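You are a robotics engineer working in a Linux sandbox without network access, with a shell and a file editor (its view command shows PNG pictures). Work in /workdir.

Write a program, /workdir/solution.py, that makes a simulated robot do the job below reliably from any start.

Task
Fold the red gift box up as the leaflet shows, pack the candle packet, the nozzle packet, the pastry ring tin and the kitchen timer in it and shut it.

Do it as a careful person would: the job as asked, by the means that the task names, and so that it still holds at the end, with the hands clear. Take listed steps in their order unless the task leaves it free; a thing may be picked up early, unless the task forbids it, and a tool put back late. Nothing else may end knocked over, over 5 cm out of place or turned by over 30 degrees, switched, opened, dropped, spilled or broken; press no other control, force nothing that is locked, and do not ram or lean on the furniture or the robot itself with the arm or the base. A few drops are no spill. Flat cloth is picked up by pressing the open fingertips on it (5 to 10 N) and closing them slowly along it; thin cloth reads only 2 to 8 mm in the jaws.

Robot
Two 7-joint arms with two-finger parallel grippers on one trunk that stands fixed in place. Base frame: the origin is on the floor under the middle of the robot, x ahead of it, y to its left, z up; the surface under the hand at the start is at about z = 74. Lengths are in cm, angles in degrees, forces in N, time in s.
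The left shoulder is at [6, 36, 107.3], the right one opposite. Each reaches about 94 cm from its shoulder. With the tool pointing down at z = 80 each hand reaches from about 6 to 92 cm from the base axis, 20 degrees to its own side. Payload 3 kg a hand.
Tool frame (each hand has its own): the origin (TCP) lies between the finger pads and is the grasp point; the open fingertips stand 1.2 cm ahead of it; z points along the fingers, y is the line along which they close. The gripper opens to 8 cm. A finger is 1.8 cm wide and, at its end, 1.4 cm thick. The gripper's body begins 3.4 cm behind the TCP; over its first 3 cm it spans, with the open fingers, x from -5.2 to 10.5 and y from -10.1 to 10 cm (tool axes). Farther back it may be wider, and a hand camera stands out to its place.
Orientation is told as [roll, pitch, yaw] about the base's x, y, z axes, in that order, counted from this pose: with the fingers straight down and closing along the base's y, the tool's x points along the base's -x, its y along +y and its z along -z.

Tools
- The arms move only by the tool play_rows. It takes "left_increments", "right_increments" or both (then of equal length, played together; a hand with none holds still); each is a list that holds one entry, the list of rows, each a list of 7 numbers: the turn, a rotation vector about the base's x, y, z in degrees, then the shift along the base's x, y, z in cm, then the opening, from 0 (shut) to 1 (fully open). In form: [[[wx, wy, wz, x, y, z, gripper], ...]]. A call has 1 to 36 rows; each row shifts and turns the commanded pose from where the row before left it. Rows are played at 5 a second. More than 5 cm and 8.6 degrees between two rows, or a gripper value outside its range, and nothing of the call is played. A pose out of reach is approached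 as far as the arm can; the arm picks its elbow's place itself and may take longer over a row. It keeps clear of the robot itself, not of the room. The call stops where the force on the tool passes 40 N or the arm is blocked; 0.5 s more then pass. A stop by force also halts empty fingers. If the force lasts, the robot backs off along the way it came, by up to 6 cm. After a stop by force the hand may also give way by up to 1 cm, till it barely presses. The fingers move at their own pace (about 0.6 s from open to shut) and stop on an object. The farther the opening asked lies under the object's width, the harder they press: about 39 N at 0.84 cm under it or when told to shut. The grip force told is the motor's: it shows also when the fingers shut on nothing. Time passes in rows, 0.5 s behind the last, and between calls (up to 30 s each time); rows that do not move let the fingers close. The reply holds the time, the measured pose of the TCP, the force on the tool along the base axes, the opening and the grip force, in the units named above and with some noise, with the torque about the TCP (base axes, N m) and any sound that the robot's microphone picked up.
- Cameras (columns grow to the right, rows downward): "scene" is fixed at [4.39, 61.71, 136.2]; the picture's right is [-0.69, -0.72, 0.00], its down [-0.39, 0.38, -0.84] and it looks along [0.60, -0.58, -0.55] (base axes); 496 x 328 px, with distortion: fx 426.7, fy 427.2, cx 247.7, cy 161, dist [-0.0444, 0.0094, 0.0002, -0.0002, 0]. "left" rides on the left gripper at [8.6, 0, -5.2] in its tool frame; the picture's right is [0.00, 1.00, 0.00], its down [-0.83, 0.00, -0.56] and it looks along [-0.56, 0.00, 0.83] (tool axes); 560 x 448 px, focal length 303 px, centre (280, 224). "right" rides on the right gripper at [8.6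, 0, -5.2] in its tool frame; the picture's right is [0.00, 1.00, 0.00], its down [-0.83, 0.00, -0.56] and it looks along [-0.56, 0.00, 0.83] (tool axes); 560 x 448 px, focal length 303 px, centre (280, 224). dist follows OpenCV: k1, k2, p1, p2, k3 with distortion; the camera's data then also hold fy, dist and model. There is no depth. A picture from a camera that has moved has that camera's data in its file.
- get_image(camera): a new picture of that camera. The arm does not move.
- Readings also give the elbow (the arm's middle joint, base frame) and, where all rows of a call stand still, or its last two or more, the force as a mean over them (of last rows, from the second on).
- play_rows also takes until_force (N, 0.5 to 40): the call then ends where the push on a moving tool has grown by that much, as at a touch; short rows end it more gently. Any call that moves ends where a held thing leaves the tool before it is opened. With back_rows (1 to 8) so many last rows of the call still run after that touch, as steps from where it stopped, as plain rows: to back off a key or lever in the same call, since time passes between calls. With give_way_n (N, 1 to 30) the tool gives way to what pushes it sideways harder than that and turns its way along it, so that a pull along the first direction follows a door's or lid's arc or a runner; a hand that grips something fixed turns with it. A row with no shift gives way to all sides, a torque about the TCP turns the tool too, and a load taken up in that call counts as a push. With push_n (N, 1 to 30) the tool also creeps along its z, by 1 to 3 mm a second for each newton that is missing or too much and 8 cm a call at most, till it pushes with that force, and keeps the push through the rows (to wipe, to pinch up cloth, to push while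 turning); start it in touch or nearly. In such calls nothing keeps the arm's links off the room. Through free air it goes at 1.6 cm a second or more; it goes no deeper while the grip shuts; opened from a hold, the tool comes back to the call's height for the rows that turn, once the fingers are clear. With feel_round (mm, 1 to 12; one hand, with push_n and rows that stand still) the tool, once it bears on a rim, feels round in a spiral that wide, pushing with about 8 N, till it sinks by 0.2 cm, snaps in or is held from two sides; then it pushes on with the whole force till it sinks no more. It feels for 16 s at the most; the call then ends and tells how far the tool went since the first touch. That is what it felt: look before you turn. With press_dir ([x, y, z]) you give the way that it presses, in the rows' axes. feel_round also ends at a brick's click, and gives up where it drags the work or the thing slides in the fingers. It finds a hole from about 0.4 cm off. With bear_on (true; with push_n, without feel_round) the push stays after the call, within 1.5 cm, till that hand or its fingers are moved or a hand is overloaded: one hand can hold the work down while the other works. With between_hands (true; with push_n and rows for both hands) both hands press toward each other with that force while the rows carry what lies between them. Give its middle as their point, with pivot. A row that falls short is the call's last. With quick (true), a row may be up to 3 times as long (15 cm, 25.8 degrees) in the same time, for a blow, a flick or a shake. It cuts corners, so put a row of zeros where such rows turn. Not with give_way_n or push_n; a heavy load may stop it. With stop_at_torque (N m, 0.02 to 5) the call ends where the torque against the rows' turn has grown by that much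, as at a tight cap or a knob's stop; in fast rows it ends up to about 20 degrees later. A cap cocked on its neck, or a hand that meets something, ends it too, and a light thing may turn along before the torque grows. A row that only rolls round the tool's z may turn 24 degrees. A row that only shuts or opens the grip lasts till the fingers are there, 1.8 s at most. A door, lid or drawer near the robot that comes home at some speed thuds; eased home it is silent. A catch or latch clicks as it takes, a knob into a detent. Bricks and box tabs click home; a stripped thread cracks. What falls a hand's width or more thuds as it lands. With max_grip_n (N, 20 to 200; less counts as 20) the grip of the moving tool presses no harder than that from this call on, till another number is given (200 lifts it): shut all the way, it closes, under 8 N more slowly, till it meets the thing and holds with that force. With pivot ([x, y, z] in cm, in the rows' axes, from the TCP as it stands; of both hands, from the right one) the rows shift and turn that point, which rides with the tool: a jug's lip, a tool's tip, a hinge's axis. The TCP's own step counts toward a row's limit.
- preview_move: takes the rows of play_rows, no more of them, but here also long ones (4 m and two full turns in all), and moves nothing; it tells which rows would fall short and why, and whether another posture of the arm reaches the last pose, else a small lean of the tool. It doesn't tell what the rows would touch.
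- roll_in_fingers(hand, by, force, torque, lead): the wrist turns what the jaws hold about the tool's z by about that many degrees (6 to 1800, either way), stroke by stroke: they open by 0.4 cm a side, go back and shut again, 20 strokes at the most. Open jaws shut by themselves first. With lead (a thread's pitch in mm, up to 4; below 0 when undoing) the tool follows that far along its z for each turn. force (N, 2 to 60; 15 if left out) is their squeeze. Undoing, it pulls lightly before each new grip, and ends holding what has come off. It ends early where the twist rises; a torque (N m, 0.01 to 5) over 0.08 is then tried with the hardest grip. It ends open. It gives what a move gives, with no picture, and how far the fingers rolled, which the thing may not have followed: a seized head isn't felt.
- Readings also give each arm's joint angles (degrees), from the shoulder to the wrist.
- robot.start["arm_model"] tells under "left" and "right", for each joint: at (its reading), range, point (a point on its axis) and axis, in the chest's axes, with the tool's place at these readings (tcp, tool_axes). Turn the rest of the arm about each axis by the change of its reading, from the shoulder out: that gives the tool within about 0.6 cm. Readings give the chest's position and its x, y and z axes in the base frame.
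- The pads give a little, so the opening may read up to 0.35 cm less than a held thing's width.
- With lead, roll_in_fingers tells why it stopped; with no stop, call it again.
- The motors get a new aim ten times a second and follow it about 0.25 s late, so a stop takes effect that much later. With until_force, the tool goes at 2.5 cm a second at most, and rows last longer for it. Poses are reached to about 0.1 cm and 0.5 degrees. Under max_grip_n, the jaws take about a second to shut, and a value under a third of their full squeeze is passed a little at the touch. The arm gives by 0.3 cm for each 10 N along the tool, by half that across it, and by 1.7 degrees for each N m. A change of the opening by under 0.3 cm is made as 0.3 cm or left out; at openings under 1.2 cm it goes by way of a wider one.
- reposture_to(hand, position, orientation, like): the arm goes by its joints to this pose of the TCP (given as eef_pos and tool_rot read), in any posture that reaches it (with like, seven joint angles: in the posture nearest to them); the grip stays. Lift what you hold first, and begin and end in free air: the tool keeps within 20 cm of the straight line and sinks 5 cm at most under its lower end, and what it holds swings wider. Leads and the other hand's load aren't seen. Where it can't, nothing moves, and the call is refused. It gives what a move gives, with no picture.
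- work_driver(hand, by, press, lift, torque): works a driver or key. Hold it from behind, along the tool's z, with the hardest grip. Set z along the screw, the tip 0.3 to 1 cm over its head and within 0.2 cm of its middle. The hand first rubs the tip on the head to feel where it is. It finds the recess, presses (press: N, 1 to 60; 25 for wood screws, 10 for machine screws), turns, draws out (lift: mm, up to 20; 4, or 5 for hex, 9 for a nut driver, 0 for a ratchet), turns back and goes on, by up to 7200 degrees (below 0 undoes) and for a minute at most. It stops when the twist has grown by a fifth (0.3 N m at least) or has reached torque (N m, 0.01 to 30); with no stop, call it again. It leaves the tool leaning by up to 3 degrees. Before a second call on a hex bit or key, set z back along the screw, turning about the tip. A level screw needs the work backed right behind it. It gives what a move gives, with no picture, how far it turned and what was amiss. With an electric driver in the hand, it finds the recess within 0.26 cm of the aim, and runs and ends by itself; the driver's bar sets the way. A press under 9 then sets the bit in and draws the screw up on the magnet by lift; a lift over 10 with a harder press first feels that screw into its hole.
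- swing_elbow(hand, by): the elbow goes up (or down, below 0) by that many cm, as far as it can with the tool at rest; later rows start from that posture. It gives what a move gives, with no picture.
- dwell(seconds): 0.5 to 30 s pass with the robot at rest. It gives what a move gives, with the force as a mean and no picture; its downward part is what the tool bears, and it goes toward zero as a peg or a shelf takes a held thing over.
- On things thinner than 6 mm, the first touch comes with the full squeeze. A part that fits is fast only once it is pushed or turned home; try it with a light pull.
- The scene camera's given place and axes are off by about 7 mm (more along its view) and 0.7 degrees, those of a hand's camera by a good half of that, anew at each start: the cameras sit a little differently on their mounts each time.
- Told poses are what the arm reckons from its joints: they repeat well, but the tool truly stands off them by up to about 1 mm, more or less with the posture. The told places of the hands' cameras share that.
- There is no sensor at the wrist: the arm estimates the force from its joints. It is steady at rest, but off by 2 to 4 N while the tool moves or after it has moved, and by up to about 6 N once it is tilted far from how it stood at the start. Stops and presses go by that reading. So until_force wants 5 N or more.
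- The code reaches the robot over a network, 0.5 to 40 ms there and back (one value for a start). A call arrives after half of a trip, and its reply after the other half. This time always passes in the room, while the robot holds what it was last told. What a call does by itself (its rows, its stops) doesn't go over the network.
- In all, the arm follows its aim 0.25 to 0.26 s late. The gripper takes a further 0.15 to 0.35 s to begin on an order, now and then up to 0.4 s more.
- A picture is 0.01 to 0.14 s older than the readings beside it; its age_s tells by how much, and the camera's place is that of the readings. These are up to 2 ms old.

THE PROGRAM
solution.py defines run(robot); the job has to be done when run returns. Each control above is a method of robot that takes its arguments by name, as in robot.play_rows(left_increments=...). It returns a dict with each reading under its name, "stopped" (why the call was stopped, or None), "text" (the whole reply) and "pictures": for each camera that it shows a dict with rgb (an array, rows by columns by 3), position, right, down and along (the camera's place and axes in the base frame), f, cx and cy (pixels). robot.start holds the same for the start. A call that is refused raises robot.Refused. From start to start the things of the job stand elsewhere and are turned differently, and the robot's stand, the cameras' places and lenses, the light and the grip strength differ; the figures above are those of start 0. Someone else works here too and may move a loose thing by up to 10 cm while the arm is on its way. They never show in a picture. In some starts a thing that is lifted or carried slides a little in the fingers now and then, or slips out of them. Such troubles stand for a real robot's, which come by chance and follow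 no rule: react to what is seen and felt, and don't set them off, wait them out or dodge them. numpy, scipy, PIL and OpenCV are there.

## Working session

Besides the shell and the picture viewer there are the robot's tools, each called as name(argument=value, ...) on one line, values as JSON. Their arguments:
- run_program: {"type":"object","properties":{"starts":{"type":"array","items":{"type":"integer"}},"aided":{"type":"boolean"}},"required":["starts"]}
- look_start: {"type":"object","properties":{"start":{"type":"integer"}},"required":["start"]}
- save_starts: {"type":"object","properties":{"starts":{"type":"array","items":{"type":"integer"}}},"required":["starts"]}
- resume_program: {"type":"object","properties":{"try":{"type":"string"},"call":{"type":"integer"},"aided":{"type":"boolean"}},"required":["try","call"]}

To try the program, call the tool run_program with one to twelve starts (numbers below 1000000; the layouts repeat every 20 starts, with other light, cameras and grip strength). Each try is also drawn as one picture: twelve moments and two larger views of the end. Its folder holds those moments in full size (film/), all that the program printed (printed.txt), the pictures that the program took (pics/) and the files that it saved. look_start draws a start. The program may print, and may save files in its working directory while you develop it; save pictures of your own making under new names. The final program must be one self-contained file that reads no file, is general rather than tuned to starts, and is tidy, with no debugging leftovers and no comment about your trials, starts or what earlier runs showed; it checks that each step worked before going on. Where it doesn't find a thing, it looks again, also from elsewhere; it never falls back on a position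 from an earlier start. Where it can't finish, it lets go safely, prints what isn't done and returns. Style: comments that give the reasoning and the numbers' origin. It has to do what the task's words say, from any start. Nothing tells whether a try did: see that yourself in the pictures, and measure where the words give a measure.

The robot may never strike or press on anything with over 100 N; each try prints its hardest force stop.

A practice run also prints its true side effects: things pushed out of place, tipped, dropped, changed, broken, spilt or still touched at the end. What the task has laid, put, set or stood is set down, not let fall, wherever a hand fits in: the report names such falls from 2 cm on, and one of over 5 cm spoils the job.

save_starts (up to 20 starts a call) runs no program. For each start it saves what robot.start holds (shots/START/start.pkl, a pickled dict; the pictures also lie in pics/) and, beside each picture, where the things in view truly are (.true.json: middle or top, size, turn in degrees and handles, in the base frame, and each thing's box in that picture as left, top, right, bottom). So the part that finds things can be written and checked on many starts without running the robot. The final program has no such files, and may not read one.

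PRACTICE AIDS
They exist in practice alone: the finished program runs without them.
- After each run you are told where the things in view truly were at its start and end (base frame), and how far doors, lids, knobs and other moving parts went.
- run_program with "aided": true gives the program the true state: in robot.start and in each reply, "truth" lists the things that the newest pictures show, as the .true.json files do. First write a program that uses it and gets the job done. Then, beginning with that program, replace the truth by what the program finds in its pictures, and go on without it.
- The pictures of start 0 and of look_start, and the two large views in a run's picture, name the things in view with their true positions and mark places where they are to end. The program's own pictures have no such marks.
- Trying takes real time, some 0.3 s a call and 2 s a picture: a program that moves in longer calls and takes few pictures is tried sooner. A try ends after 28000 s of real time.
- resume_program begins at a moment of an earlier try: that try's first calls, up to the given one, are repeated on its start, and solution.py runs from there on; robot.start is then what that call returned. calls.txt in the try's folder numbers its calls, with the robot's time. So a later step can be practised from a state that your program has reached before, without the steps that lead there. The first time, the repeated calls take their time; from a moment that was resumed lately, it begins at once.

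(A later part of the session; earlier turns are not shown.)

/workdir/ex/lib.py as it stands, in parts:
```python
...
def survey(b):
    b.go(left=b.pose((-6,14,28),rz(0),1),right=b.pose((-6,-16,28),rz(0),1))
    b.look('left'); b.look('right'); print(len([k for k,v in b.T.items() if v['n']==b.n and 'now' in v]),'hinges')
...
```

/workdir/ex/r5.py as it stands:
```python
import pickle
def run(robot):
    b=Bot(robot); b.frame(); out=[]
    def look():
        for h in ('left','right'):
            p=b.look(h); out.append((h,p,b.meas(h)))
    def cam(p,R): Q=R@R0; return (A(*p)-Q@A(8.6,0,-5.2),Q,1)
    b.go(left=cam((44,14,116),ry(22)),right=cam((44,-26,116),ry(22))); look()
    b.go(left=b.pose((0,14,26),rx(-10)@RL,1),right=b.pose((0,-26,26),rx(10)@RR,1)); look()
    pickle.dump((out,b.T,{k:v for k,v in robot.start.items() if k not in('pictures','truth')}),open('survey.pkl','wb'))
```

run_program(starts=[0,1,2,3,4,5,6,7,8,9], aided=true)

```text
start 0: the program ran to its end; ended at 5 s after 6 calls; force stops 0; side effects: none; picture: runs/055_start0/film.png
truly, at the start (base frame, cm): red gift box middle [69.5, -14.2, 74.1], turned 180.0 degrees; candle packet middle [67.6, 27.9, 75.4], turned -132.0 degrees; red gift box inside top [69.5, -14.3, 74.3], turned 180.0 degrees; nozzle packet middle [53.0, 22.6, 75.4], turned -127.0 degrees; pastry ring tin middle [61.6, 32.9, 75.4], turned 140.0 degrees; kitchen timer middle [58.9, 17.6, 75.4], turned 140.0 degrees; red gift box right side middle [59.4, -14.1, 74.1], turned to -0.0 degrees (shut 90.0, open 0.0); red gift box front wall middle [69.5, -3.5, 74.1], turned to -0.0 degrees (shut 90.0, open 0.0); red gift box left side middle [79.6, -14.2, 74.1], turned to -0.0 degrees (shut 90.0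, open 0.0); red gift box wall top middle [69.5, -0.7, 74.1], turned to -0.0 degrees (shut 90.0, open 0.0); red gift box back wall middle [69.5, -24.8, 74.1], turned to -0.0 degrees (shut 90.0, open 0.0); red gift box right front ear middle [59.4, -3.4, 74.1], turned to -0.0 degrees (shut 90.0, open 0.0); red gift box right back ear middle [59.4, -24.7, 74.1], turned to 0.0 degrees (shut 90.0, open 0.0); red gift box inner wall middle [69.5, 2.0, 74.1], turned to 0.0 degrees (shut 90.0, open 0.0); red gift box left front ear middle [79.6, -3.4, 74.1], turned to -0.0 degrees (shut 90.0, open 0.0); white goods tray middle [60.2, 25.0, 74.6], turned 140.0 degrees
truly, at the end (base frame, cm): red gift box middle [69.5, -14.2, 74.1], turned 180.0 degrees; candle packet middle [67.6, 27.9, 75.4], turned -132.0 degrees; red gift box inside top [69.5, -14.3, 74.3], turned 180.0 degrees; nozzle packet middle [53.0, 22.6, 75.4], turned -127.0 degrees; pastry ring tin middle [61.6, 32.9, 75.4], turned 140.0 degrees; kitchen timer middle [58.9, 17.6, 75.4], turned 140.0 degrees; red gift box wall top middle [69.5, -0.7, 74.1], turned to -0.0 degrees (shut 90.0, open 0.0); red gift box inner wall middle [69.5, 2.0, 74.1], turned to 0.0 degrees (shut 90.0, open 0.0); red gift box lid flap middle [69.4, -44.5, 74.1], turned to 0.0 degrees (shut 90.0, open 0.0); red gift box front wall middle [69.5, -3.5, 74.1], turned to -0.0 degrees (shut 90.0, open 0.0); red gift box lid middle [69.5, -34.9, 74.1], turned to 0.0 degrees (shut 90.0, open 0.0); red gift box left lid wing middle [78.5, -35.2, 74.1], turned to 0.0 degrees (shut 90.0, open 0.0); red gift box right lid wing middle [60.4, -35.2, 74.1], turned to 0.0 degrees (shut 90.0, open 0.0); red gift box right front ear middle [59.4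, -3.4, 74.1], turned to -0.0 degrees (shut 90.0, open 0.0); red gift box left front ear middle [79.6, -3.4, 74.1], turned to -0.0 degrees (shut 90.0, open 0.0); red gift box back wall middle [69.5, -24.8, 74.1], turned to -0.0 degrees (shut 90.0, open 0.0)
truly, parts that move: red gift box right side turns from 90 (shut) to 0 (open) degrees: -0 at the start, -0 to -0 on the way, -0 at the end; red gift box front wall turns from 90 (shut) to 0 (open) degrees: -0 at the start, -0 to -0 on the way, -0 at the end; red gift box left side turns from 90 (shut) to 0 (open) degrees: -0 at the start, -0 to -0 on the way, -0 at the end; red gift box wall top turns from 90 (shut) to 0 (open) degrees: -0 at the start, -0 to -0 on the way, -0 at the end; red gift box back wall turns from 90 (shut) to 0 (open) degrees: -0 at the start, -0 to -0 on the way, -0 at the end; red gift box right front ear turns from 90 (shut) to 0 (open) degrees: -0 at the start, -0 to -0 on the way, -0 at the end; red gift box right back ear turns from 90 (shut) to 0 (open) degrees: 0 at the start, 0 to 0 on the way, 0 at the end; red gift box inner wall turns from 90 (shut) to 0 (open) degrees: 0 at the start, 0 to 0 on the way, 0 at the end

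start 1: the program ran to its end; ended at 5 s after 6 calls; force stops 0; side effects: none; picture: runs/055_start1/film.png
truly, at the start (base frame, cm): red gift box middle [47.3, -21.1, 74.1], turned -179.0 degrees; candle packet middle [69.7, 9.6, 75.4], turned -170.0 degrees; red gift box inside top [47.3, -21.3, 74.3], turned -179.0 degrees; nozzle packet middle [54.9, 14.4, 75.4], turned -165.0 degrees; pastry ring tin middle [68.1, 17.2, 75.4], turned 102.0 degrees; kitchen timer middle [56.5, 6.7, 75.4], turned 102.0 degrees; red gift box leaflet middle [76.4, -24.2, 87.3], turned -79.0 degrees; red gift box left side middle [57.4, -21.0, 74.1], turned to -0.0 degrees (shut 90.0, open 0.0); blue t-shirt middle [71.5, 34.9, 76.8], its own corners (two of the hem, then the upper outer ends) [[65.2, 36.7, 74.2], [68.1, 28.0, 74.2], [71.1, 25.3, 74.1], [67.1, 43.2, 74.1]], the middle of its top edge [81.5, 32.8, 74.2], 21% lying open; red gift box left front ear middle [57.3, -10.3, 74.1], turned to -0.0 degrees (shut 90.0, open 0.0); red gift box left back ear middle [57.5, -31.6, 74.1], turned to 0.0 degrees (shut 90.0, open 0.0); white goods tray middle [62.1, 11.8, 74.6], turned 102.0 degrees; red gift box front wall middle [47.2, -10.5, 74.1], turned to -0.0 degrees (shut 90.0, open 0.0); red gift box wall top middle [47.2, -7.7, 74.1], turned to -0.0 degrees (shut 90.0, open 0.0); red gift box inner wall middle [47.1, -5.0, 74.1], turned to 0.0 degrees (shut 90.0, open 0.0); red gift box back wall middle [47.4, -31.8, 74.1], turned to -0.0 degrees (shut 90.0, open 0.0)
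truly, at the end (base frame, cm): red gift box middle [47.3, -21.1, 74.1], turned -179.0 degrees; candle packet middle [69.7, 9.6, 75.4], turned -170.0 degrees; red gift box inside top [47.3, -21.3, 74.3], turned -179.0 degrees; nozzle packet middle [54.9, 14.4, 75.4], turned -165.0 degrees; pastry ring tin middle [68.1, 17.2, 75.4], turned 102.0 degrees; kitchen timer middle [56.5, 6.7, 75.4], turned 102.0 degrees; red gift box wall top middle [47.2, -7.7, 74.1], turned to -0.0 degrees (shut 90.0, open 0.0); red gift box inner wall middle [47.1, -5.0, 74.1], turned to 0.0 degrees (shut 90.0, open 0.0); red gift box front wall middle [47.2, -10.5, 74.1], turned to -0.0 degrees (shut 90.0, open 0.0); red gift box lid flap middle [47.5, -51.5, 74.1], turned to 0.0 degrees (shut 90.0, open 0.0); red gift box lid middle [47.5, -41.9, 74.1], turned to 0.0 degrees (shut 90.0, open 0.0); red gift box left lid wing middle [56.5, -42.1, 74.1], turned to 0.0 degrees (shut 90.0, open 0.0); red gift box right front ear middle [37.1, -10.5, 74.1], turned to -0.0 degrees (shut 90.0, open 0.0); red gift box left front ear middle [57.3, -10.3, 74.1], turned to -0.0 degrees (shut 90.0, open 0.0); red gift box right lid wing middle [38.4, -42.3, 74.1], turned to 0.0 degrees (shut 90.0, open 0.0); red gift box back wall middle [47.4, -31.8, 74.1], turned to -0.0 degrees (shut 90.0, open 0.0)
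truly, parts that move: red gift box left side turns from 90 (shut) to 0 (open) degrees: -0 at the start, -0 to -0 on the way, -0 at the end; red gift box left front ear turns from 90 (shut) to 0 (open) degrees: -0 at the start, -0 to -0 on the way, -0 at the end; red gift box left back ear turns from 90 (shut) to 0 (open) degrees: 0 at the start, 0 to 0 on the way, 0 at the end; red gift box front wall turns from 90 (shut) to 0 (open) degrees: -0 at the start, -0 to -0 on the way, -0 at the end; red gift box wall top turns from 90 (shut) to 0 (open) degrees: -0 at the start, -0 to -0 on the way, -0 at the end; red gift box inner wall turns from 90 (shut) to 0 (open) degrees: 0 at the start, 0 to 0 on the way, 0 at the end; red gift box back wall turns from 90 (shut) to 0 (open) degrees: -0 at the start, -0 to -0 on the way, -0 at the end; red gift box right side turns from 90 (shut) to 0 (open) degrees: -0 at the start, -0 to -0 on the way, -0 at the end

start 2: the program ran to its end; ended at 7 s after 6 calls; force stops 0; side effects: none; picture: runs/055_start2/film.png
truly, at the start (base frame, cm): red gift box middle [60.6, -11.2, 74.1], turned 165.0 degrees; candle packet middle [59.9, 25.1, 75.4], turned -13.0 degrees; red gift box inside top [60.6, -11.4, 74.3], turned 165.0 degrees; nozzle packet middle [71.7, 14.8, 75.4], turned -8.0 degrees; pastry ring tin middle [58.4, 17.4, 75.4], turned -101.0 degrees; kitchen timer middle [73.2, 22.5, 75.4], turned -101.0 degrees; red gift box right back ear middle [48.2, -18.9, 74.1], turned to 0.0 degrees (shut 90.0, open 0.0); red gift box right side middle [50.9, -8.6, 74.1], turned to -0.0 degrees (shut 90.0, open 0.0); red gift box back wall middle [57.9, -21.5, 74.1], turned to -0.0 degrees (shut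 90.0, open 0.0); red gift box right lid wing middle [46.5, -29.2, 74.1], turned to 0.0 degrees (shut 90.0, open 0.0); red gift box lid middle [55.3, -31.3, 74.1], turned to 0.0 degrees (shut 90.0, open 0.0); red gift box right front ear middle [53.6, 1.7, 74.1], turned to -0.0 degrees (shut 90.0, open 0.0); red gift box left back ear middle [67.7, -24.0, 74.1], turned to 0.0 degrees (shut 90.0, open 0.0); red gift box front wall middle [63.4, -1.0, 74.1], turned to -0.0 degrees (shut 90.0, open 0.0); red gift box left side middle [70.4, -13.8, 74.1], turned to -0.0 degrees (shut 90.0, open 0.0); red gift box left lid wing middle [64.0, -33.9, 74.1], turned to 0.0 degrees (shut 90.0, open 0.0)
truly, at the end (base frame, cm): red gift box middle [60.6, -11.2, 74.1], turned 165.0 degrees; candle packet middle [59.9, 25.1, 75.4], turned -13.0 degrees; red gift box inside top [60.6, -11.4, 74.3], turned 165.0 degrees; nozzle packet middle [71.7, 14.8, 75.4], turned -8.0 degrees; pastry ring tin middle [58.4, 17.4, 75.4], turned -101.0 degrees; kitchen timer middle [73.2, 22.5, 75.4], turned -101.0 degrees; red gift box wall top middle [64.1, 1.7, 74.1], turned to -0.0 degrees (shut 90.0, open 0.0); red gift box inner wall middle [64.8, 4.4, 74.1], turned to 0.0 degrees (shut 90.0, open 0.0); red gift box lid flap middle [52.8, -40.6, 74.1], turned to 0.0 degrees (shut 90.0, open 0.0); red gift box front wall middle [63.4, -1.0, 74.1], turned to -0.0 degrees (shut 90.0, open 0.0); red gift box lid middle [55.3, -31.3, 74.1], turned to 0.0 degrees (shut 90.0, open 0.0); red gift box right lid wing middle [46.5, -29.2, 74.1], turned to 0.0 degrees (shut 90.0, open 0.0); red gift box left lid wing middle [64.0, -33.9, 74.1], turned to 0.0 degrees (shut 90.0, open 0.0); red gift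 box left front ear middle [73.2, -3.4, 74.1], turned to -0.0 degrees (shut 90.0, open 0.0); red gift box right front ear middle [53.6, 1.7, 74.1], turned to -0.0 degrees (shut 90.0, open 0.0); red gift box back wall middle [57.9, -21.5, 74.1], turned to -0.0 degrees (shut 90.0, open 0.0)
truly, parts that move: red gift box right back ear turns from 90 (shut) to 0 (open) degrees: 0 at the start, 0 to 0 on the way, 0 at the end; red gift box right side turns from 90 (shut) to 0 (open) degrees: -0 at the start, -0 to -0 on the way, -0 at the end; red gift box back wall turns from 90 (shut) to 0 (open) degrees: -0 at the start, -0 to -0 on the way, -0 at the end; red gift box right lid wing turns from 90 (shut) to 0 (open) degrees: 0 at the start, 0 to 0 on the way, 0 at the end; red gift box lid turns from 90 (shut) to 0 (open) degrees: 0 at the start, 0 to 0 on the way, 0 at the end; red gift box right front ear turns from 90 (shut) to 0 (open) degrees: -0 at the start, -0 to -0 on the way, -0 at the end; red gift box left back ear turns from 90 (shut) to 0 (open) degrees: 0 at the start, 0 to 0 on the way, 0 at the end; red gift box front wall turns from 90 (shut) to 0 (open) degrees: -0 at the start, -0 to -0 on the way, -0 at the end

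start 3: the program ran to its end; ended at 5 s after 6 calls; force stops 0; side effects: none; picture: runs/055_start3/film.png
truly, at the start (base frame, cm): red gift box middle [58.9, -26.4, 74.1], turned 152.0 degrees; candle packet middle [69.2, 0.8, 75.4], turned 179.0 degrees; red gift box inside top [58.8, -26.6, 74.3], turned 152.0 degrees; nozzle packet middle [55.6, 8.3, 75.4], turned -176.0 degrees; pastry ring tin middle [69.1, 8.6, 75.4], turned 91.0 degrees; kitchen timer middle [55.7, 0.5, 75.4], turned 91.0 degrees; red gift box left side middle [67.8, -31.2, 74.1], turned to -0.0 degrees (shut 90.0, open 0.0); red gift box back wall middle [53.9, -35.8, 74.1], turned to -0.0 degrees (shut 90.0, open 0.0); red gift box left back ear middle [62.9, -40.5, 74.1], turned to 0.0 degrees (shut 90.0, open 0.0); red gift box right side middle [50.0, -21.7, 74.1], turned to -0.0 degrees (shut 90.0, open 0.0); red gift box front wall middle [63.9, -17.0, 74.1], turned to -0.0 degrees (shut 90.0, open 0.0); red gift box right back ear middle [45.0, -31.0, 74.1], turned to 0.0 degrees (shut 90.0, open 0.0); red gift box left front ear middle [72.8, -21.6, 74.1], turned to -0.0 degrees (shut 90.0, open 0.0); red gift box wall top middle [65.2, -14.6, 74.1], turned to -0.0 degrees (shut 90.0, open 0.0); red gift box right front ear middle [55.0, -12.2, 74.1], turned to -0.0 degrees (shut 90.0, open 0.0); red gift box inner wall middle [66.5, -12.1, 74.1], turned to 0.0 degrees (shut 90.0, open 0.0)
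truly, at the end (base frame, cm): red gift box middle [58.9, -26.4, 74.1], turned 152.0 degrees; candle packet middle [69.2, 0.8, 75.4], turned 179.0 degrees; red gift box inside top [58.8, -26.6, 74.3], turned 152.0 degrees; nozzle packet middle [55.6, 8.3, 75.4], turned -176.0 degrees; pastry ring tin middle [69.1, 8.6, 75.4], turned 91.0 degrees; kitchen timer middle [55.7, 0.5, 75.4], turned 91.0 degrees; red gift box wall top middle [65.2, -14.6, 74.1], turned to -0.0 degrees (shut 90.0, open 0.0); red gift box inner wall middle [66.5, -12.1, 74.1], turned to 0.0 degrees (shut 90.0, open 0.0); red gift box front wall middle [63.9, -17.0, 74.1], turned to -0.0 degrees (shut 90.0, open 0.0); red gift box lid flap middle [44.7, -53.2, 74.1], turned to 0.0 degrees (shut 90.0, open 0.0); red gift box lid middle [49.2, -44.7, 74.1], turned to 0.0 degrees (shut 90.0, open 0.0); red gift box right lid wing middle [41.0, -40.8, 74.1], turned to 0.0 degrees (shut 90.0, open 0.0); red gift box left lid wing middle [57.1, -49.3, 74.1], turned to 0.0 degrees (shut 90.0, open 0.0); red gift box left front ear middle [72.8, -21.6, 74.1], turned to -0.0 degrees (shut 90.0, open 0.0); red gift box right front ear middle [55.0, -12.2, 74.1], turned to -0.0 degrees (shut 90.0, open 0.0); red gift box leaflet middle [89.7, -20.1, 87.3], turned -90.0 degrees
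truly, parts that move: red gift box left side turns from 90 (shut) to 0 (open) degrees: -0 at the start, -0 to -0 on the way, -0 at the end; red gift box back wall turns from 90 (shut) to 0 (open) degrees: -0 at the start, -0 to -0 on the way, -0 at the end; red gift box left back ear turns from 90 (shut) to 0 (open) degrees: 0 at the start, 0 to 0 on the way, 0 at the end; red gift box right side turns from 90 (shut) to 0 (open) degrees: -0 at the start, -0 to -0 on the way, -0 at the end; red gift box front wall turns from 90 (shut) to 0 (open) degrees: -0 at the start, -0 to -0 on the way, -0 at the end; red gift box right back ear turns from 90 (shut) to 0 (open) degrees: 0 at the start, 0 to 0 on the way, 0 at the end; red gift box left front ear turns from 90 (shut) to 0 (open) degrees: -0 at the start, -0 to -0 on the way, -0 at the end; red gift box wall top turns from 90 (shut) to 0 (open) degrees: -0 at the start, -0 to -0 on the way, -0 at the end

start 4: the program ran to its end; ended at 5 s after 6 calls; force stops 0; side effects: none; picture: runs/055_start4/film.png
truly, at the start (base frame, cm): red gift box middle [47.5, -12.7, 74.1], turned 168.0 degrees; candle packet middle [47.8, 28.7, 75.4], turned -88.0 degrees; red gift box inside top [47.5, -12.9, 74.3], turned 168.0 degrees; nozzle packet middle [41.1, 14.6, 75.4], turned -83.0 degrees; pastry ring tin middle [40.1, 28.1, 75.4], turned -176.0 degrees; kitchen timer middle [48.9, 15.2, 75.4], turned -176.0 degrees; red gift box left side middle [57.4, -14.8, 74.1], turned to -0.0 degrees (shut 90.0, open 0.0); red gift box back wall middle [45.3, -23.1, 74.1], turned to -0.0 degrees (shut 90.0, open 0.0); white goods tray middle [44.6, 21.4, 74.6], turned -176.0 degrees; red gift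 box left back ear middle [55.2, -25.1, 74.1], turned to 0.0 degrees (shut 90.0, open 0.0); red gift box front wall middle [49.7, -2.3, 74.1], turned to -0.0 degrees (shut 90.0, open 0.0); red gift box right side middle [37.6, -10.6, 74.1], turned to -0.0 degrees (shut 90.0, open 0.0); red gift box left front ear middle [59.7, -4.3, 74.1], turned to -0.0 degrees (shut 90.0, open 0.0); red gift box wall top middle [50.3, 0.4, 74.1], turned to -0.0 degrees (shut 90.0, open 0.0); red gift box right back ear middle [35.4, -20.9, 74.1], turned to 0.0 degrees (shut 90.0, open 0.0); red gift box inner wall middle [50.9, 3.1, 74.1], turned to 0.0 degrees (shut 90.0, open 0.0)
truly, at the end (base frame, cm): red gift box middle [47.5, -12.7, 74.1], turned 168.0 degrees; candle packet middle [47.8, 28.7, 75.4], turned -88.0 degrees; red gift box inside top [47.5, -12.9, 74.3], turned 168.0 degrees; nozzle packet middle [41.1, 14.6, 75.4], turned -83.0 degrees; pastry ring tin middle [40.1, 28.1, 75.4], turned -176.0 degrees; kitchen timer middle [48.9, 15.2, 75.4], turned -176.0 degrees; red gift box wall top middle [50.3, 0.4, 74.1], turned to -0.0 degrees (shut 90.0, open 0.0); red gift box inner wall middle [50.9, 3.1, 74.1], turned to 0.0 degrees (shut 90.0, open 0.0); red gift box lid flap middle [41.2, -42.4, 74.1], turned to 0.0 degrees (shut 90.0, open 0.0); red gift box front wall middle [49.7, -2.3, 74.1], turned to -0.0 degrees (shut 90.0, open 0.0); red gift box lid middle [43.2, -33.0, 74.1], turned to -0.0 degrees (shut 90.0, open 0.0); red gift box left lid wing middle [52.0, -35.2, 74.1], turned to 0.0 degrees (shut 90.0, open 0.0); red gift box right lid wing middle [34.2, -31.4, 74.1], turned to 0.0 degrees (shut 90.0, open 0.0); red gift box right front ear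 middle [39.9, -0.1, 74.1], turned to -0.0 degrees (shut 90.0, open 0.0); red gift box left front ear middle [59.7, -4.3, 74.1], turned to -0.0 degrees (shut 90.0, open 0.0); red gift box back wall middle [45.3, -23.1, 74.1], turned to -0.0 degrees (shut 90.0, open 0.0)
truly, parts that move: red gift box left side turns from 90 (shut) to 0 (open) degrees: -0 at the start, -0 to -0 on the way, -0 at the end; red gift box back wall turns from 90 (shut) to 0 (open) degrees: -0 at the start, -0 to -0 on the way, -0 at the end; red gift box left back ear turns from 90 (shut) to 0 (open) degrees: 0 at the start, 0 to 0 on the way, 0 at the end; red gift box front wall turns from 90 (shut) to 0 (open) degrees: -0 at the start, -0 to -0 on the way, -0 at the end; red gift box right side turns from 90 (shut) to 0 (open) degrees: -0 at the start, -0 to -0 on the way, -0 at the end; red gift box left front ear turns from 90 (shut) to 0 (open) degrees: -0 at the start, -0 to -0 on the way, -0 at the end; red gift box wall top turns from 90 (shut) to 0 (open) degrees: -0 at the start, -0 to -0 on the way, -0 at the end; red gift box right back ear turns from 90 (shut) to 0 (open) degrees: 0 at the start, 0 to 0 on the way, 0 at the end

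start 5: the program ran to its end; ended at 5 s after 6 calls; force stops 0; side effects: none; picture: runs/055_start5/film.png
truly, at the start (base frame, cm): red gift box middle [53.0, -16.0, 74.1], turned -165.0 degrees; candle packet middle [72.7, 13.4, 75.4], turned 179.0 degrees; red gift box inside top [53.0, -16.2, 74.3], turned -165.0 degrees; nozzle packet middle [59.0, 20.9, 75.4], turned -176.0 degrees; pastry ring tin middle [72.5, 21.2, 75.4], turned 91.0 degrees; kitchen timer middle [59.2, 13.1, 75.4], turned 91.0 degrees; red gift box back wall middle [55.8, -26.3, 74.1], turned to -0.0 degrees (shut 90.0, open 0.0); red gift box lid middle [58.4, -36.0, 74.1], turned to 0.0 degrees (shut 90.0, open 0.0); red gift box left back ear middle [65.5, -23.6, 74.1], turned to 0.0 degrees (shut 90.0, open 0.0); red gift box right back ear middle [46.0, -28.8, 74.1], turned to 0.0 degrees (shut 90.0, open 0.0); red gift box left lid wing middle [67.3, -33.9, 74.1], turned to 0.0 degrees (shut 90.0, open 0.0); red gift box right lid wing middle [49.7, -38.7, 74.1], turned to 0.0 degrees (shut 90.0, open 0.0); white goods tray middle [65.6, 17.0, 74.6], turned 91.0 degrees; red gift box left side middle [62.7, -13.4, 74.1], turned to -0.0 degrees (shut 90.0, open 0.0); red gift box right side middle [43.2, -18.7, 74.1], turned to -0.0 degrees (shut 90.0, open 0.0); red gift box lid flap middle [60.9, -45.3, 74.1], turned to 0.0 degrees (shut 90.0, open 0.0)
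truly, at the end (base frame, cm): red gift box middle [53.0, -16.0, 74.1], turned -165.0 degrees; candle packet middle [72.7, 13.4, 75.4], turned 179.0 degrees; red gift box inside top [53.0, -16.2, 74.3], turned -165.0 degrees; nozzle packet middle [59.0, 20.9, 75.4], turned -176.0 degrees; pastry ring tin middle [72.5, 21.2, 75.4], turned 91.0 degrees; kitchen timer middle [59.2, 13.1, 75.4], turned 91.0 degrees; red gift box wall top middle [49.5, -3.1, 74.1], turned to -0.0 degrees (shut 90.0, open 0.0); red gift box inner wall middle [48.8, -0.4, 74.1], turned to 0.0 degrees (shut 90.0, open 0.0); red gift box front wall middle [50.2, -5.7, 74.1], turned to -0.0 degrees (shut 90.0, open 0.0); red gift box lid flap middle [60.9, -45.3, 74.1], turned to 0.0 degrees (shut 90.0, open 0.0); red gift box lid middle [58.4, -36.0, 74.1], turned to 0.0 degrees (shut 90.0, open 0.0); red gift box left front ear middle [59.9, -3.0, 74.1], turned to -0.0 degrees (shut 90.0, open 0.0); red gift box right front ear middle [40.4, -8.3, 74.1], turned to -0.0 degrees (shut 90.0, open 0.0); red gift box left lid wing middle [67.3, -33.9, 74.1], turned to 0.0 degrees (shut 90.0, open 0.0); red gift box right lid wing middle [49.7, -38.7, 74.1], turned to 0.0 degrees (shut 90.0, open 0.0); red gift box back wall middle [55.8, -26.3, 74.1], turned to -0.0 degrees (shut 90.0, open 0.0)
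truly, parts that move: red gift box back wall turns from 90 (shut) to 0 (open) degrees: -0 at the start, -0 to -0 on the way, -0 at the end; red gift box lid turns from 90 (shut) to 0 (open) degrees: 0 at the start, 0 to 0 on the way, 0 at the end; red gift box left back ear turns from 90 (shut) to 0 (open) degrees: 0 at the start, 0 to 0 on the way, 0 at the end; red gift box right back ear turns from 90 (shut) to 0 (open) degrees: 0 at the start, 0 to 0 on the way, 0 at the end; red gift box left lid wing turns from 90 (shut) to 0 (open) degrees: 0 at the start, 0 to 0 on the way, 0 at the end; red gift box right lid wing turns from 90 (shut) to 0 (open) degrees: 0 at the start, 0 to 0 on the way, 0 at the end; red gift box left side turns from 90 (shut) to 0 (open) degrees: -0 at the start, -0 to -0 on the way, -0 at the end; red gift box right side turns from 90 (shut) to 0 (open) degrees: -0 at the start, -0 to -0 on the way, -0 at the end

start 6: the program ran to its end; ended at 5 s after 6 calls; force stops 0; side effects: none; picture: runs/055_start6/film.png
truly, at the start (base frame, cm): red gift box middle [57.9, -25.4, 74.1], turned 156.0 degrees; candle packet middle [77.2, 4.0, 75.4], turned 170.0 degrees; red gift box inside top [57.8, -25.6, 74.3], turned 156.0 degrees; nozzle packet middle [64.9, 13.5, 75.4], turned 175.0 degrees; pastry ring tin middle [78.3, 11.8, 75.4], turned 82.0 degrees; kitchen timer middle [63.9, 5.8, 75.4], turned 82.0 degrees; red gift box front wall middle [62.2, -15.7, 74.1], turned to -0.0 degrees (shut 90.0, open 0.0); red gift box left side middle [67.1, -29.6, 74.1], turned to -0.0 degrees (shut 90.0, open 0.0); red gift box wall top middle [63.4, -13.2, 74.1], turned to -0.0 degrees (shut 90.0, open 0.0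); red gift box right side middle [48.7, -21.3, 74.1], turned to -0.0 degrees (shut 90.0, open 0.0); red gift box left front ear middle [71.5, -19.8, 74.1], turned to -0.0 degrees (shut 90.0, open 0.0); red gift box back wall middle [53.5, -35.1, 74.1], turned to -0.0 degrees (shut 90.0, open 0.0); red gift box inner wall middle [64.5, -10.7, 74.1], turned to -0.0 degrees (shut 90.0, open 0.0); red gift box right front ear middle [53.1, -11.5, 74.1], turned to -0.0 degrees (shut 90.0, open 0.0); red gift box left back ear middle [62.8, -39.2, 74.1], turned to 0.0 degrees (shut 90.0, open 0.0); red gift box right back ear middle [44.4, -31.0, 74.1], turned to 0.0 degrees (shut 90.0, open 0.0)
truly, at the end (base frame, cm): red gift box middle [57.9, -25.4, 74.1], turned 156.0 degrees; candle packet middle [77.2, 4.0, 75.4], turned 170.0 degrees; red gift box inside top [57.8, -25.6, 74.3], turned 156.0 degrees; nozzle packet middle [64.9, 13.5, 75.4], turned 175.0 degrees; pastry ring tin middle [78.3, 11.8, 75.4], turned 82.0 degrees; kitchen timer middle [63.9, 5.8, 75.4], turned 82.0 degrees; red gift box wall top middle [63.4, -13.2, 74.1], turned to -0.0 degrees (shut 90.0, open 0.0); red gift box inner wall middle [64.5, -10.7, 74.1], turned to -0.0 degrees (shut 90.0, open 0.0); red gift box lid flap middle [45.5, -53.1, 74.1], turned to 0.0 degrees (shut 90.0, open 0.0); red gift box front wall middle [62.2, -15.7, 74.1], turned to -0.0 degrees (shut 90.0, open 0.0); red gift box lid middle [49.4, -44.4, 74.1], turned to -0.0 degrees (shut 90.0, open 0.0); red gift box left lid wing middle [57.6, -48.4, 74.1], turned to 0.0 degrees (shut 90.0, open 0.0); red gift box right lid wing middle [41.0, -40.9, 74.1], turned to 0.0 degrees (shut 90.0, open 0.0); red gift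 box right front ear middle [53.1, -11.5, 74.1], turned to -0.0 degrees (shut 90.0, open 0.0); red gift box left front ear middle [71.5, -19.8, 74.1], turned to -0.0 degrees (shut 90.0, open 0.0); red gift box back wall middle [53.5, -35.1, 74.1], turned to -0.0 degrees (shut 90.0, open 0.0)
truly, parts that move: red gift box front wall turns from 90 (shut) to 0 (open) degrees: -0 at the start, -0 to -0 on the way, -0 at the end; red gift box left side turns from 90 (shut) to 0 (open) degrees: -0 at the start, -0 to -0 on the way, -0 at the end; red gift box wall top turns from 90 (shut) to 0 (open) degrees: -0 at the start, -0 to -0 on the way, -0 at the end; red gift box right side turns from 90 (shut) to 0 (open) degrees: -0 at the start, -0 to -0 on the way, -0 at the end; red gift box left front ear turns from 90 (shut) to 0 (open) degrees: -0 at the start, -0 to -0 on the way, -0 at the end; red gift box back wall turns from 90 (shut) to 0 (open) degrees: -0 at the start, -0 to -0 on the way, -0 at the end; red gift box inner wall turns from 90 (shut) to 0 (open) degrees: -0 at the start, -0 to -0 on the way, -0 at the end; red gift box right front ear turns from 90 (shut) to 0 (open) degrees: -0 at the start, -0 to -0 on the way, -0 at the end

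start 7: the program ran to its end; ended at 5 s after 6 calls; force stops 0; side effects: none; picture: runs/055_start7/film.png
truly, at the start (base frame, cm): red gift box middle [51.3, -19.2, 74.1], turned 151.0 degrees; candle packet middle [45.0, 22.4, 75.4], turned 62.0 degrees; red gift box inside top [51.2, -19.4, 74.3], turned 151.0 degrees; nozzle packet middle [57.9, 31.2, 75.4], turned 67.0 degrees; pastry ring tin middle [52.1, 19.0, 75.4], turned -26.0 degrees; kitchen timer middle [50.9, 34.5, 75.4], turned -26.0 degrees; white goods tray middle [51.5, 27.0, 74.6], turned -26.0 degrees; red gift box front wall middle [56.4, -9.9, 74.1], turned to -0.0 degrees (shut 90.0, open 0.0); red gift box left side middle [60.1, -24.1, 74.1], turned to -0.0 degrees (shut 90.0, open 0.0); red gift box right side middle [42.4, -14.3, 74.1], turned to -0.0 degrees (shut 90.0, open 0.0); red gift box back wall middle [46.2, -28.5, 74.1], turned to -0.0 degrees (shut 90.0, open 0.0); red gift box wall top middle [57.7, -7.5, 74.1], turned to -0.0 degrees (shut 90.0, open 0.0); red gift box left front ear middle [65.3, -14.7, 74.1], turned to -0.0 degrees (shut 90.0, open 0.0); red gift box right front ear middle [47.6, -4.9, 74.1], turned to -0.0 degrees (shut 90.0, open 0.0); red gift box inner wall middle [59.1, -5.0, 74.1], turned to 0.0 degrees (shut 90.0, open 0.0); red gift box left back ear middle [55.0, -33.3, 74.1], turned to 0.0 degrees (shut 90.0, open 0.0)
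truly, at the end (base frame, cm): red gift box middle [51.3, -19.2, 74.1], turned 151.0 degrees; candle packet middle [45.0, 22.4, 75.4], turned 62.0 degrees; red gift box inside top [51.2, -19.4, 74.3], turned 151.0 degrees; nozzle packet middle [57.9, 31.2, 75.4], turned 67.0 degrees; pastry ring tin middle [52.1, 19.0, 75.4], turned -26.0 degrees; kitchen timer middle [50.9, 34.5, 75.4], turned -26.0 degrees; red gift box wall top middle [57.7, -7.5, 74.1], turned to -0.0 degrees (shut 90.0, open 0.0); red gift box inner wall middle [59.1, -5.0, 74.1], turned to 0.0 degrees (shut 90.0, open 0.0); red gift box front wall middle [56.4, -9.9, 74.1], turned to -0.0 degrees (shut 90.0, open 0.0); red gift box lid flap middle [36.6, -45.8, 74.1], turned to 0.0 degrees (shut 90.0, open 0.0); red gift box lid middle [41.3, -37.4, 74.1], turned to -0.0 degrees (shut 90.0, open 0.0); red gift box right lid wing middle [33.2, -33.3, 74.1], turned to 0.0 degrees (shut 90.0, open 0.0); red gift box left lid wing middle [49.1, -42.0, 74.1], turned to 0.0 degrees (shut 90.0, open 0.0); red gift box left front ear middle [65.3, -14.7, 74.1], turned to -0.0 degrees (shut 90.0, open 0.0); red gift box right front ear middle [47.6, -4.9, 74.1], turned to -0.0 degrees (shut 90.0, open 0.0); red gift box leaflet middle [79.6, -17.5, 87.3], turned -79.0 degrees
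truly, parts that move: red gift box front wall turns from 90 (shut) to 0 (open) degrees: -0 at the start, -0 to -0 on the way, -0 at the end; red gift box left side turns from 90 (shut) to 0 (open) degrees: -0 at the start, -0 to -0 on the way, -0 at the end; red gift box right side turns from 90 (shut) to 0 (open) degrees: -0 at the start, -0 to -0 on the way, -0 at the end; red gift box back wall turns from 90 (shut) to 0 (open) degrees: -0 at the start, -0 to -0 on the way, -0 at the end; red gift box wall top turns from 90 (shut) to 0 (open) degrees: -0 at the start, -0 to -0 on the way, -0 at the end; red gift box left front ear turns from 90 (shut) to 0 (open) degrees: -0 at the start, -0 to -0 on the way, -0 at the end; red gift box right front ear turns from 90 (shut) to 0 (open) degrees: -0 at the start, -0 to -0 on the way, -0 at the end; red gift box inner wall turns from 90 (shut) to 0 (open) degrees: 0 at the start, 0 to 0 on the way, 0 at the end

start 8: the program ran to its end; ended at 6 s after 6 calls; force stops 0; side effects: none; picture: runs/055_start8/film.png
truly, at the start (base frame, cm): red gift box middle [50.4, -20.4, 74.1], turned -152.0 degrees; candle packet middle [40.9, 17.0, 75.4], turned -2.0 degrees; red gift box inside top [50.5, -20.6, 74.3], turned -152.0 degrees; nozzle packet middle [54.4, 9.3, 75.4], turned 3.0 degrees; pastry ring tin middle [40.9, 9.2, 75.4], turned -90.0 degrees; kitchen timer middle [54.4, 17.1, 75.4], turned -90.0 degrees; blue t-shirt middle [71.5, 39.9, 76.8], its own corners (two of the hem, then the upper outer ends) [[65.2, 41.7, 74.2], [68.1, 33.0, 74.2], [71.1, 30.3, 74.1], [67.1, 48.2, 74.1]], the middle of its top edge [81.5, 37.8, 74.2], 20% lying open; red gift box left side middle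 [59.3, -15.6, 74.1], turned to -0.0 degrees (shut 90.0, open 0.0); red gift box front wall middle [45.3, -11.1, 74.1], turned to -0.0 degrees (shut 90.0, open 0.0); red gift box back wall middle [55.4, -29.8, 74.1], turned to -0.0 degrees (shut 90.0, open 0.0); red gift box left front ear middle [54.2, -6.2, 74.1], turned to -0.0 degrees (shut 90.0, open 0.0); red gift box left back ear middle [64.3, -25.0, 74.1], turned to 0.0 degrees (shut 90.0, open 0.0); white goods tray middle [47.9, 13.2, 74.6], turned -90.0 degrees; red gift box wall top middle [44.0, -8.6, 74.1], turned to -0.0 degrees (shut 90.0, open 0.0); red gift box right side middle [41.5, -25.2, 74.1], turned to -0.0 degrees (shut 90.0, open 0.0); red gift box leaflet middle [79.4, -13.8, 87.3], turned -83.0 degrees
truly, at the end (base frame, cm): red gift box middle [50.4, -20.4, 74.1], turned -152.0 degrees; candle packet middle [40.9, 17.0, 75.4], turned -2.0 degrees; red gift box inside top [50.5, -20.6, 74.3], turned -152.0 degrees; nozzle packet middle [54.4, 9.3, 75.4], turned 3.0 degrees; pastry ring tin middle [40.9, 9.2, 75.4], turned -90.0 degrees; kitchen timer middle [54.4, 17.1, 75.4], turned -90.0 degrees; red gift box wall top middle [44.0, -8.6, 74.1], turned to -0.0 degrees (shut 90.0, open 0.0); red gift box inner wall middle [42.7, -6.2, 74.1], turned to 0.0 degrees (shut 90.0, open 0.0); red gift box front wall middle [45.3, -11.1, 74.1], turned to -0.0 degrees (shut 90.0, open 0.0); red gift box lid flap middle [64.8, -47.2, 74.1], turned to 0.0 degrees (shut 90.0, open 0.0); red gift box lid middle [60.2, -38.7, 74.1], turned to 0.0 degrees (shut 90.0, open 0.0); red gift box right lid wing middle [52.3, -43.3, 74.1], turned to 0.0 degrees (shut 90.0, open 0.0); red gift box right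 front ear middle [36.4, -15.8, 74.1], turned to -0.0 degrees (shut 90.0, open 0.0); red gift box left front ear middle [54.2, -6.2, 74.1], turned to -0.0 degrees (shut 90.0, open 0.0); red gift box left lid wing middle [68.3, -34.7, 74.1], turned to 0.0 degrees (shut 90.0, open 0.0); red gift box back wall middle [55.4, -29.8, 74.1], turned to -0.0 degrees (shut 90.0, open 0.0)
truly, parts that move: red gift box left side turns from 90 (shut) to 0 (open) degrees: -0 at the start, -0 to -0 on the way, -0 at the end; red gift box front wall turns from 90 (shut) to 0 (open) degrees: -0 at the start, -0 to -0 on the way, -0 at the end; red gift box back wall turns from 90 (shut) to 0 (open) degrees: -0 at the start, -0 to -0 on the way, -0 at the end; red gift box left front ear turns from 90 (shut) to 0 (open) degrees: -0 at the start, -0 to -0 on the way, -0 at the end; red gift box left back ear turns from 90 (shut) to 0 (open) degrees: 0 at the start, 0 to 0 on the way, 0 at the end; red gift box wall top turns from 90 (shut) to 0 (open) degrees: -0 at the start, -0 to -0 on the way, -0 at the end; red gift box right side turns from 90 (shut) to 0 (open) degrees: -0 at the start, -0 to -0 on the way, -0 at the end; red gift box right back ear turns from 90 (shut) to 0 (open) degrees: 0 at the start, 0 to 0 on the way, 0 at the end

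start 9: the program ran to its end; ended at 5 s after 6 calls; force stops 0; side effects: none; picture: runs/055_start9/film.png
truly, at the start (base frame, cm): red gift box middle [51.3, -20.3, 74.1], turned 175.0 degrees; candle packet middle [52.9, 28.6, 75.4], turned -85.0 degrees; red gift box inside top [51.3, -20.5, 74.3], turned 175.0 degrees; nozzle packet middle [46.8, 14.3, 75.4], turned -80.0 degrees; pastry ring tin middle [45.2, 27.7, 75.4], turned -173.0 degrees; kitchen timer middle [54.5, 15.2, 75.4], turned -173.0 degrees; white goods tray middle [50.0, 21.2, 74.6], turned -173.0 degrees; red gift box right side middle [41.2, -19.4, 74.1], turned to -0.0 degrees (shut 90.0, open 0.0); red gift box back wall middle [50.4, -30.9, 74.1], turned to -0.0 degrees (shut 90.0, open 0.0); red gift box left side middle [61.4, -21.2, 74.1], turned to -0.0 degrees (shut 90.0, open 0.0); red gift box front wall middle [52.2, -9.7, 74.1], turned to -0.0 degrees (shut 90.0, open 0.0); red gift box right back ear middle [40.3, -30.0, 74.1], turned to 0.0 degrees (shut 90.0, open 0.0); red gift box wall top middle [52.5, -6.9, 74.1], turned to -0.0 degrees (shut 90.0, open 0.0); red gift box right front ear middle [42.2, -8.7, 74.1], turned to -0.0 degrees (shut 90.0, open 0.0); red gift box left back ear middle [60.5, -31.7, 74.1], turned to 0.0 degrees (shut 90.0, open 0.0); red gift box left front ear middle [62.3, -10.5, 74.1], turned to -0.0 degrees (shut 90.0, open 0.0)
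truly, at the end (base frame, cm): red gift box middle [51.3, -20.3, 74.1], turned 175.0 degrees; candle packet middle [52.9, 28.6, 75.4], turned -85.0 degrees; red gift box inside top [51.3, -20.5, 74.3], turned 175.0 degrees; nozzle packet middle [46.8, 14.3, 75.4], turned -80.0 degrees; pastry ring tin middle [45.2, 27.7, 75.4], turned -173.0 degrees; kitchen timer middle [54.5, 15.2, 75.4], turned -173.0 degrees; red gift box wall top middle [52.5, -6.9, 74.1], turned to -0.0 degrees (shut 90.0, open 0.0); red gift box inner wall middle [52.7, -4.2, 74.1], turned to 0.0 degrees (shut 90.0, open 0.0); red gift box front wall middle [52.2, -9.7, 74.1], turned to -0.0 degrees (shut 90.0, open 0.0); red gift box lid flap middle [48.7, -50.5, 74.1], turned to 0.0 degrees (shut 90.0, open 0.0); red gift box lid middle [49.5, -40.9, 74.1], turned to 0.0 degrees (shut 90.0, open 0.0); red gift box left lid wing middle [58.6, -42.0, 74.1], turned to 0.0 degrees (shut 90.0, open 0.0); red gift box right lid wing middle [40.4, -40.5, 74.1], turned to 0.0 degrees (shut 90.0, open 0.0); red gift box right front ear middle [42.2, -8.7, 74.1], turned to -0.0 degrees (shut 90.0, open 0.0); red gift box left front ear middle [62.3, -10.5, 74.1], turned to -0.0 degrees (shut 90.0, open 0.0); red gift box back wall middle [50.4, -30.9, 74.1], turned to -0.0 degrees (shut 90.0, open 0.0)
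truly, parts that move: red gift box right side turns from 90 (shut) to 0 (open) degrees: -0 at the start, -0 to -0 on the way, -0 at the end; red gift box back wall turns from 90 (shut) to 0 (open) degrees: -0 at the start, -0 to -0 on the way, -0 at the end; red gift box left side turns from 90 (shut) to 0 (open) degrees: -0 at the start, -0 to -0 on the way, -0 at the end; red gift box front wall turns from 90 (shut) to 0 (open) degrees: -0 at the start, -0 to -0 on the way, -0 at the end; red gift box right back ear turns from 90 (shut) to 0 (open) degrees: 0 at the start, 0 to 0 on the way, 0 at the end; red gift box wall top turns from 90 (shut) to 0 (open) degrees: -0 at the start, -0 to -0 on the way, -0 at the end; red gift box right front ear turns from 90 (shut) to 0 (open) degrees: -0 at the start, -0 to -0 on the way, -0 at the end; red gift box left back ear turns from 90 (shut) to 0 (open) degrees: 0 at the start, 0 to 0 on the way, 0 at the end
```

```bash
cd /workdir
ls runs/055_start0 runs/055_start0/*/ | head -40; cat > ex/v1.py <<'E'
import pickle,glob,sys,numpy as np,cv2,tools
def load(i): return pickle.load(open(glob.glob(f'/workdir/runs/05[56]_start{i}/**/survey.pkl',recursive=True)[0],'rb'))
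if __name__=='__main__':
    rows=[]
    for i in map(int,sys.argv[1:]):
        out,T,st=load(i); rows.append(np.hstack([cv2.resize(p['rgb'][:,:,::-1],None,fx=.62,fy=.62,interpolation=cv2.INTER_AREA) for h,p,_ in out]))
    cv2.imwrite('/workdir/v/a.png',np.vstack(rows)); print({k:(v if k!='rgb' else v.shape) for k,v in out[0][1].items()})
E
python ex/v1.py 0 3 7
```

```text
runs/055_start0:
calls.txt
film
film.png
pics
printed.txt
solution.py
survey.pkl

runs/055_start0/film/:
00_0s.png
01_0s.png
02_0s.png
03_5s.png
04_5s.png
05_5s.png
06_5s.png
07_5s.png
08_5s.png
09_5s.png
10_5s.png
11_5s.png

runs/055_start0/pics/:
000_left.json
000_left.png
000_right.json
000_right.png
000_scene.json
000_scene.png
002_left.json
002_left.png
003_right.json
003_right.png
005_left.json
005_left.png
006_right.json
006_right.png
{'position': array([ 43.87,  13.96, 116.08]), 'right': array([-1.6e-03,  1.0e+00, -2.0e-04]), 'down': array([0.9778, 0.0016, 0.2093]), 'along': array([ 2.093e-01,  2.000e-04, -9.778e-01]), 'f': 303.2, 'cx': 280.0, 'cy': 224.0, 'age_s': 0.031, 'rgb': (448, 560, 3)}
```

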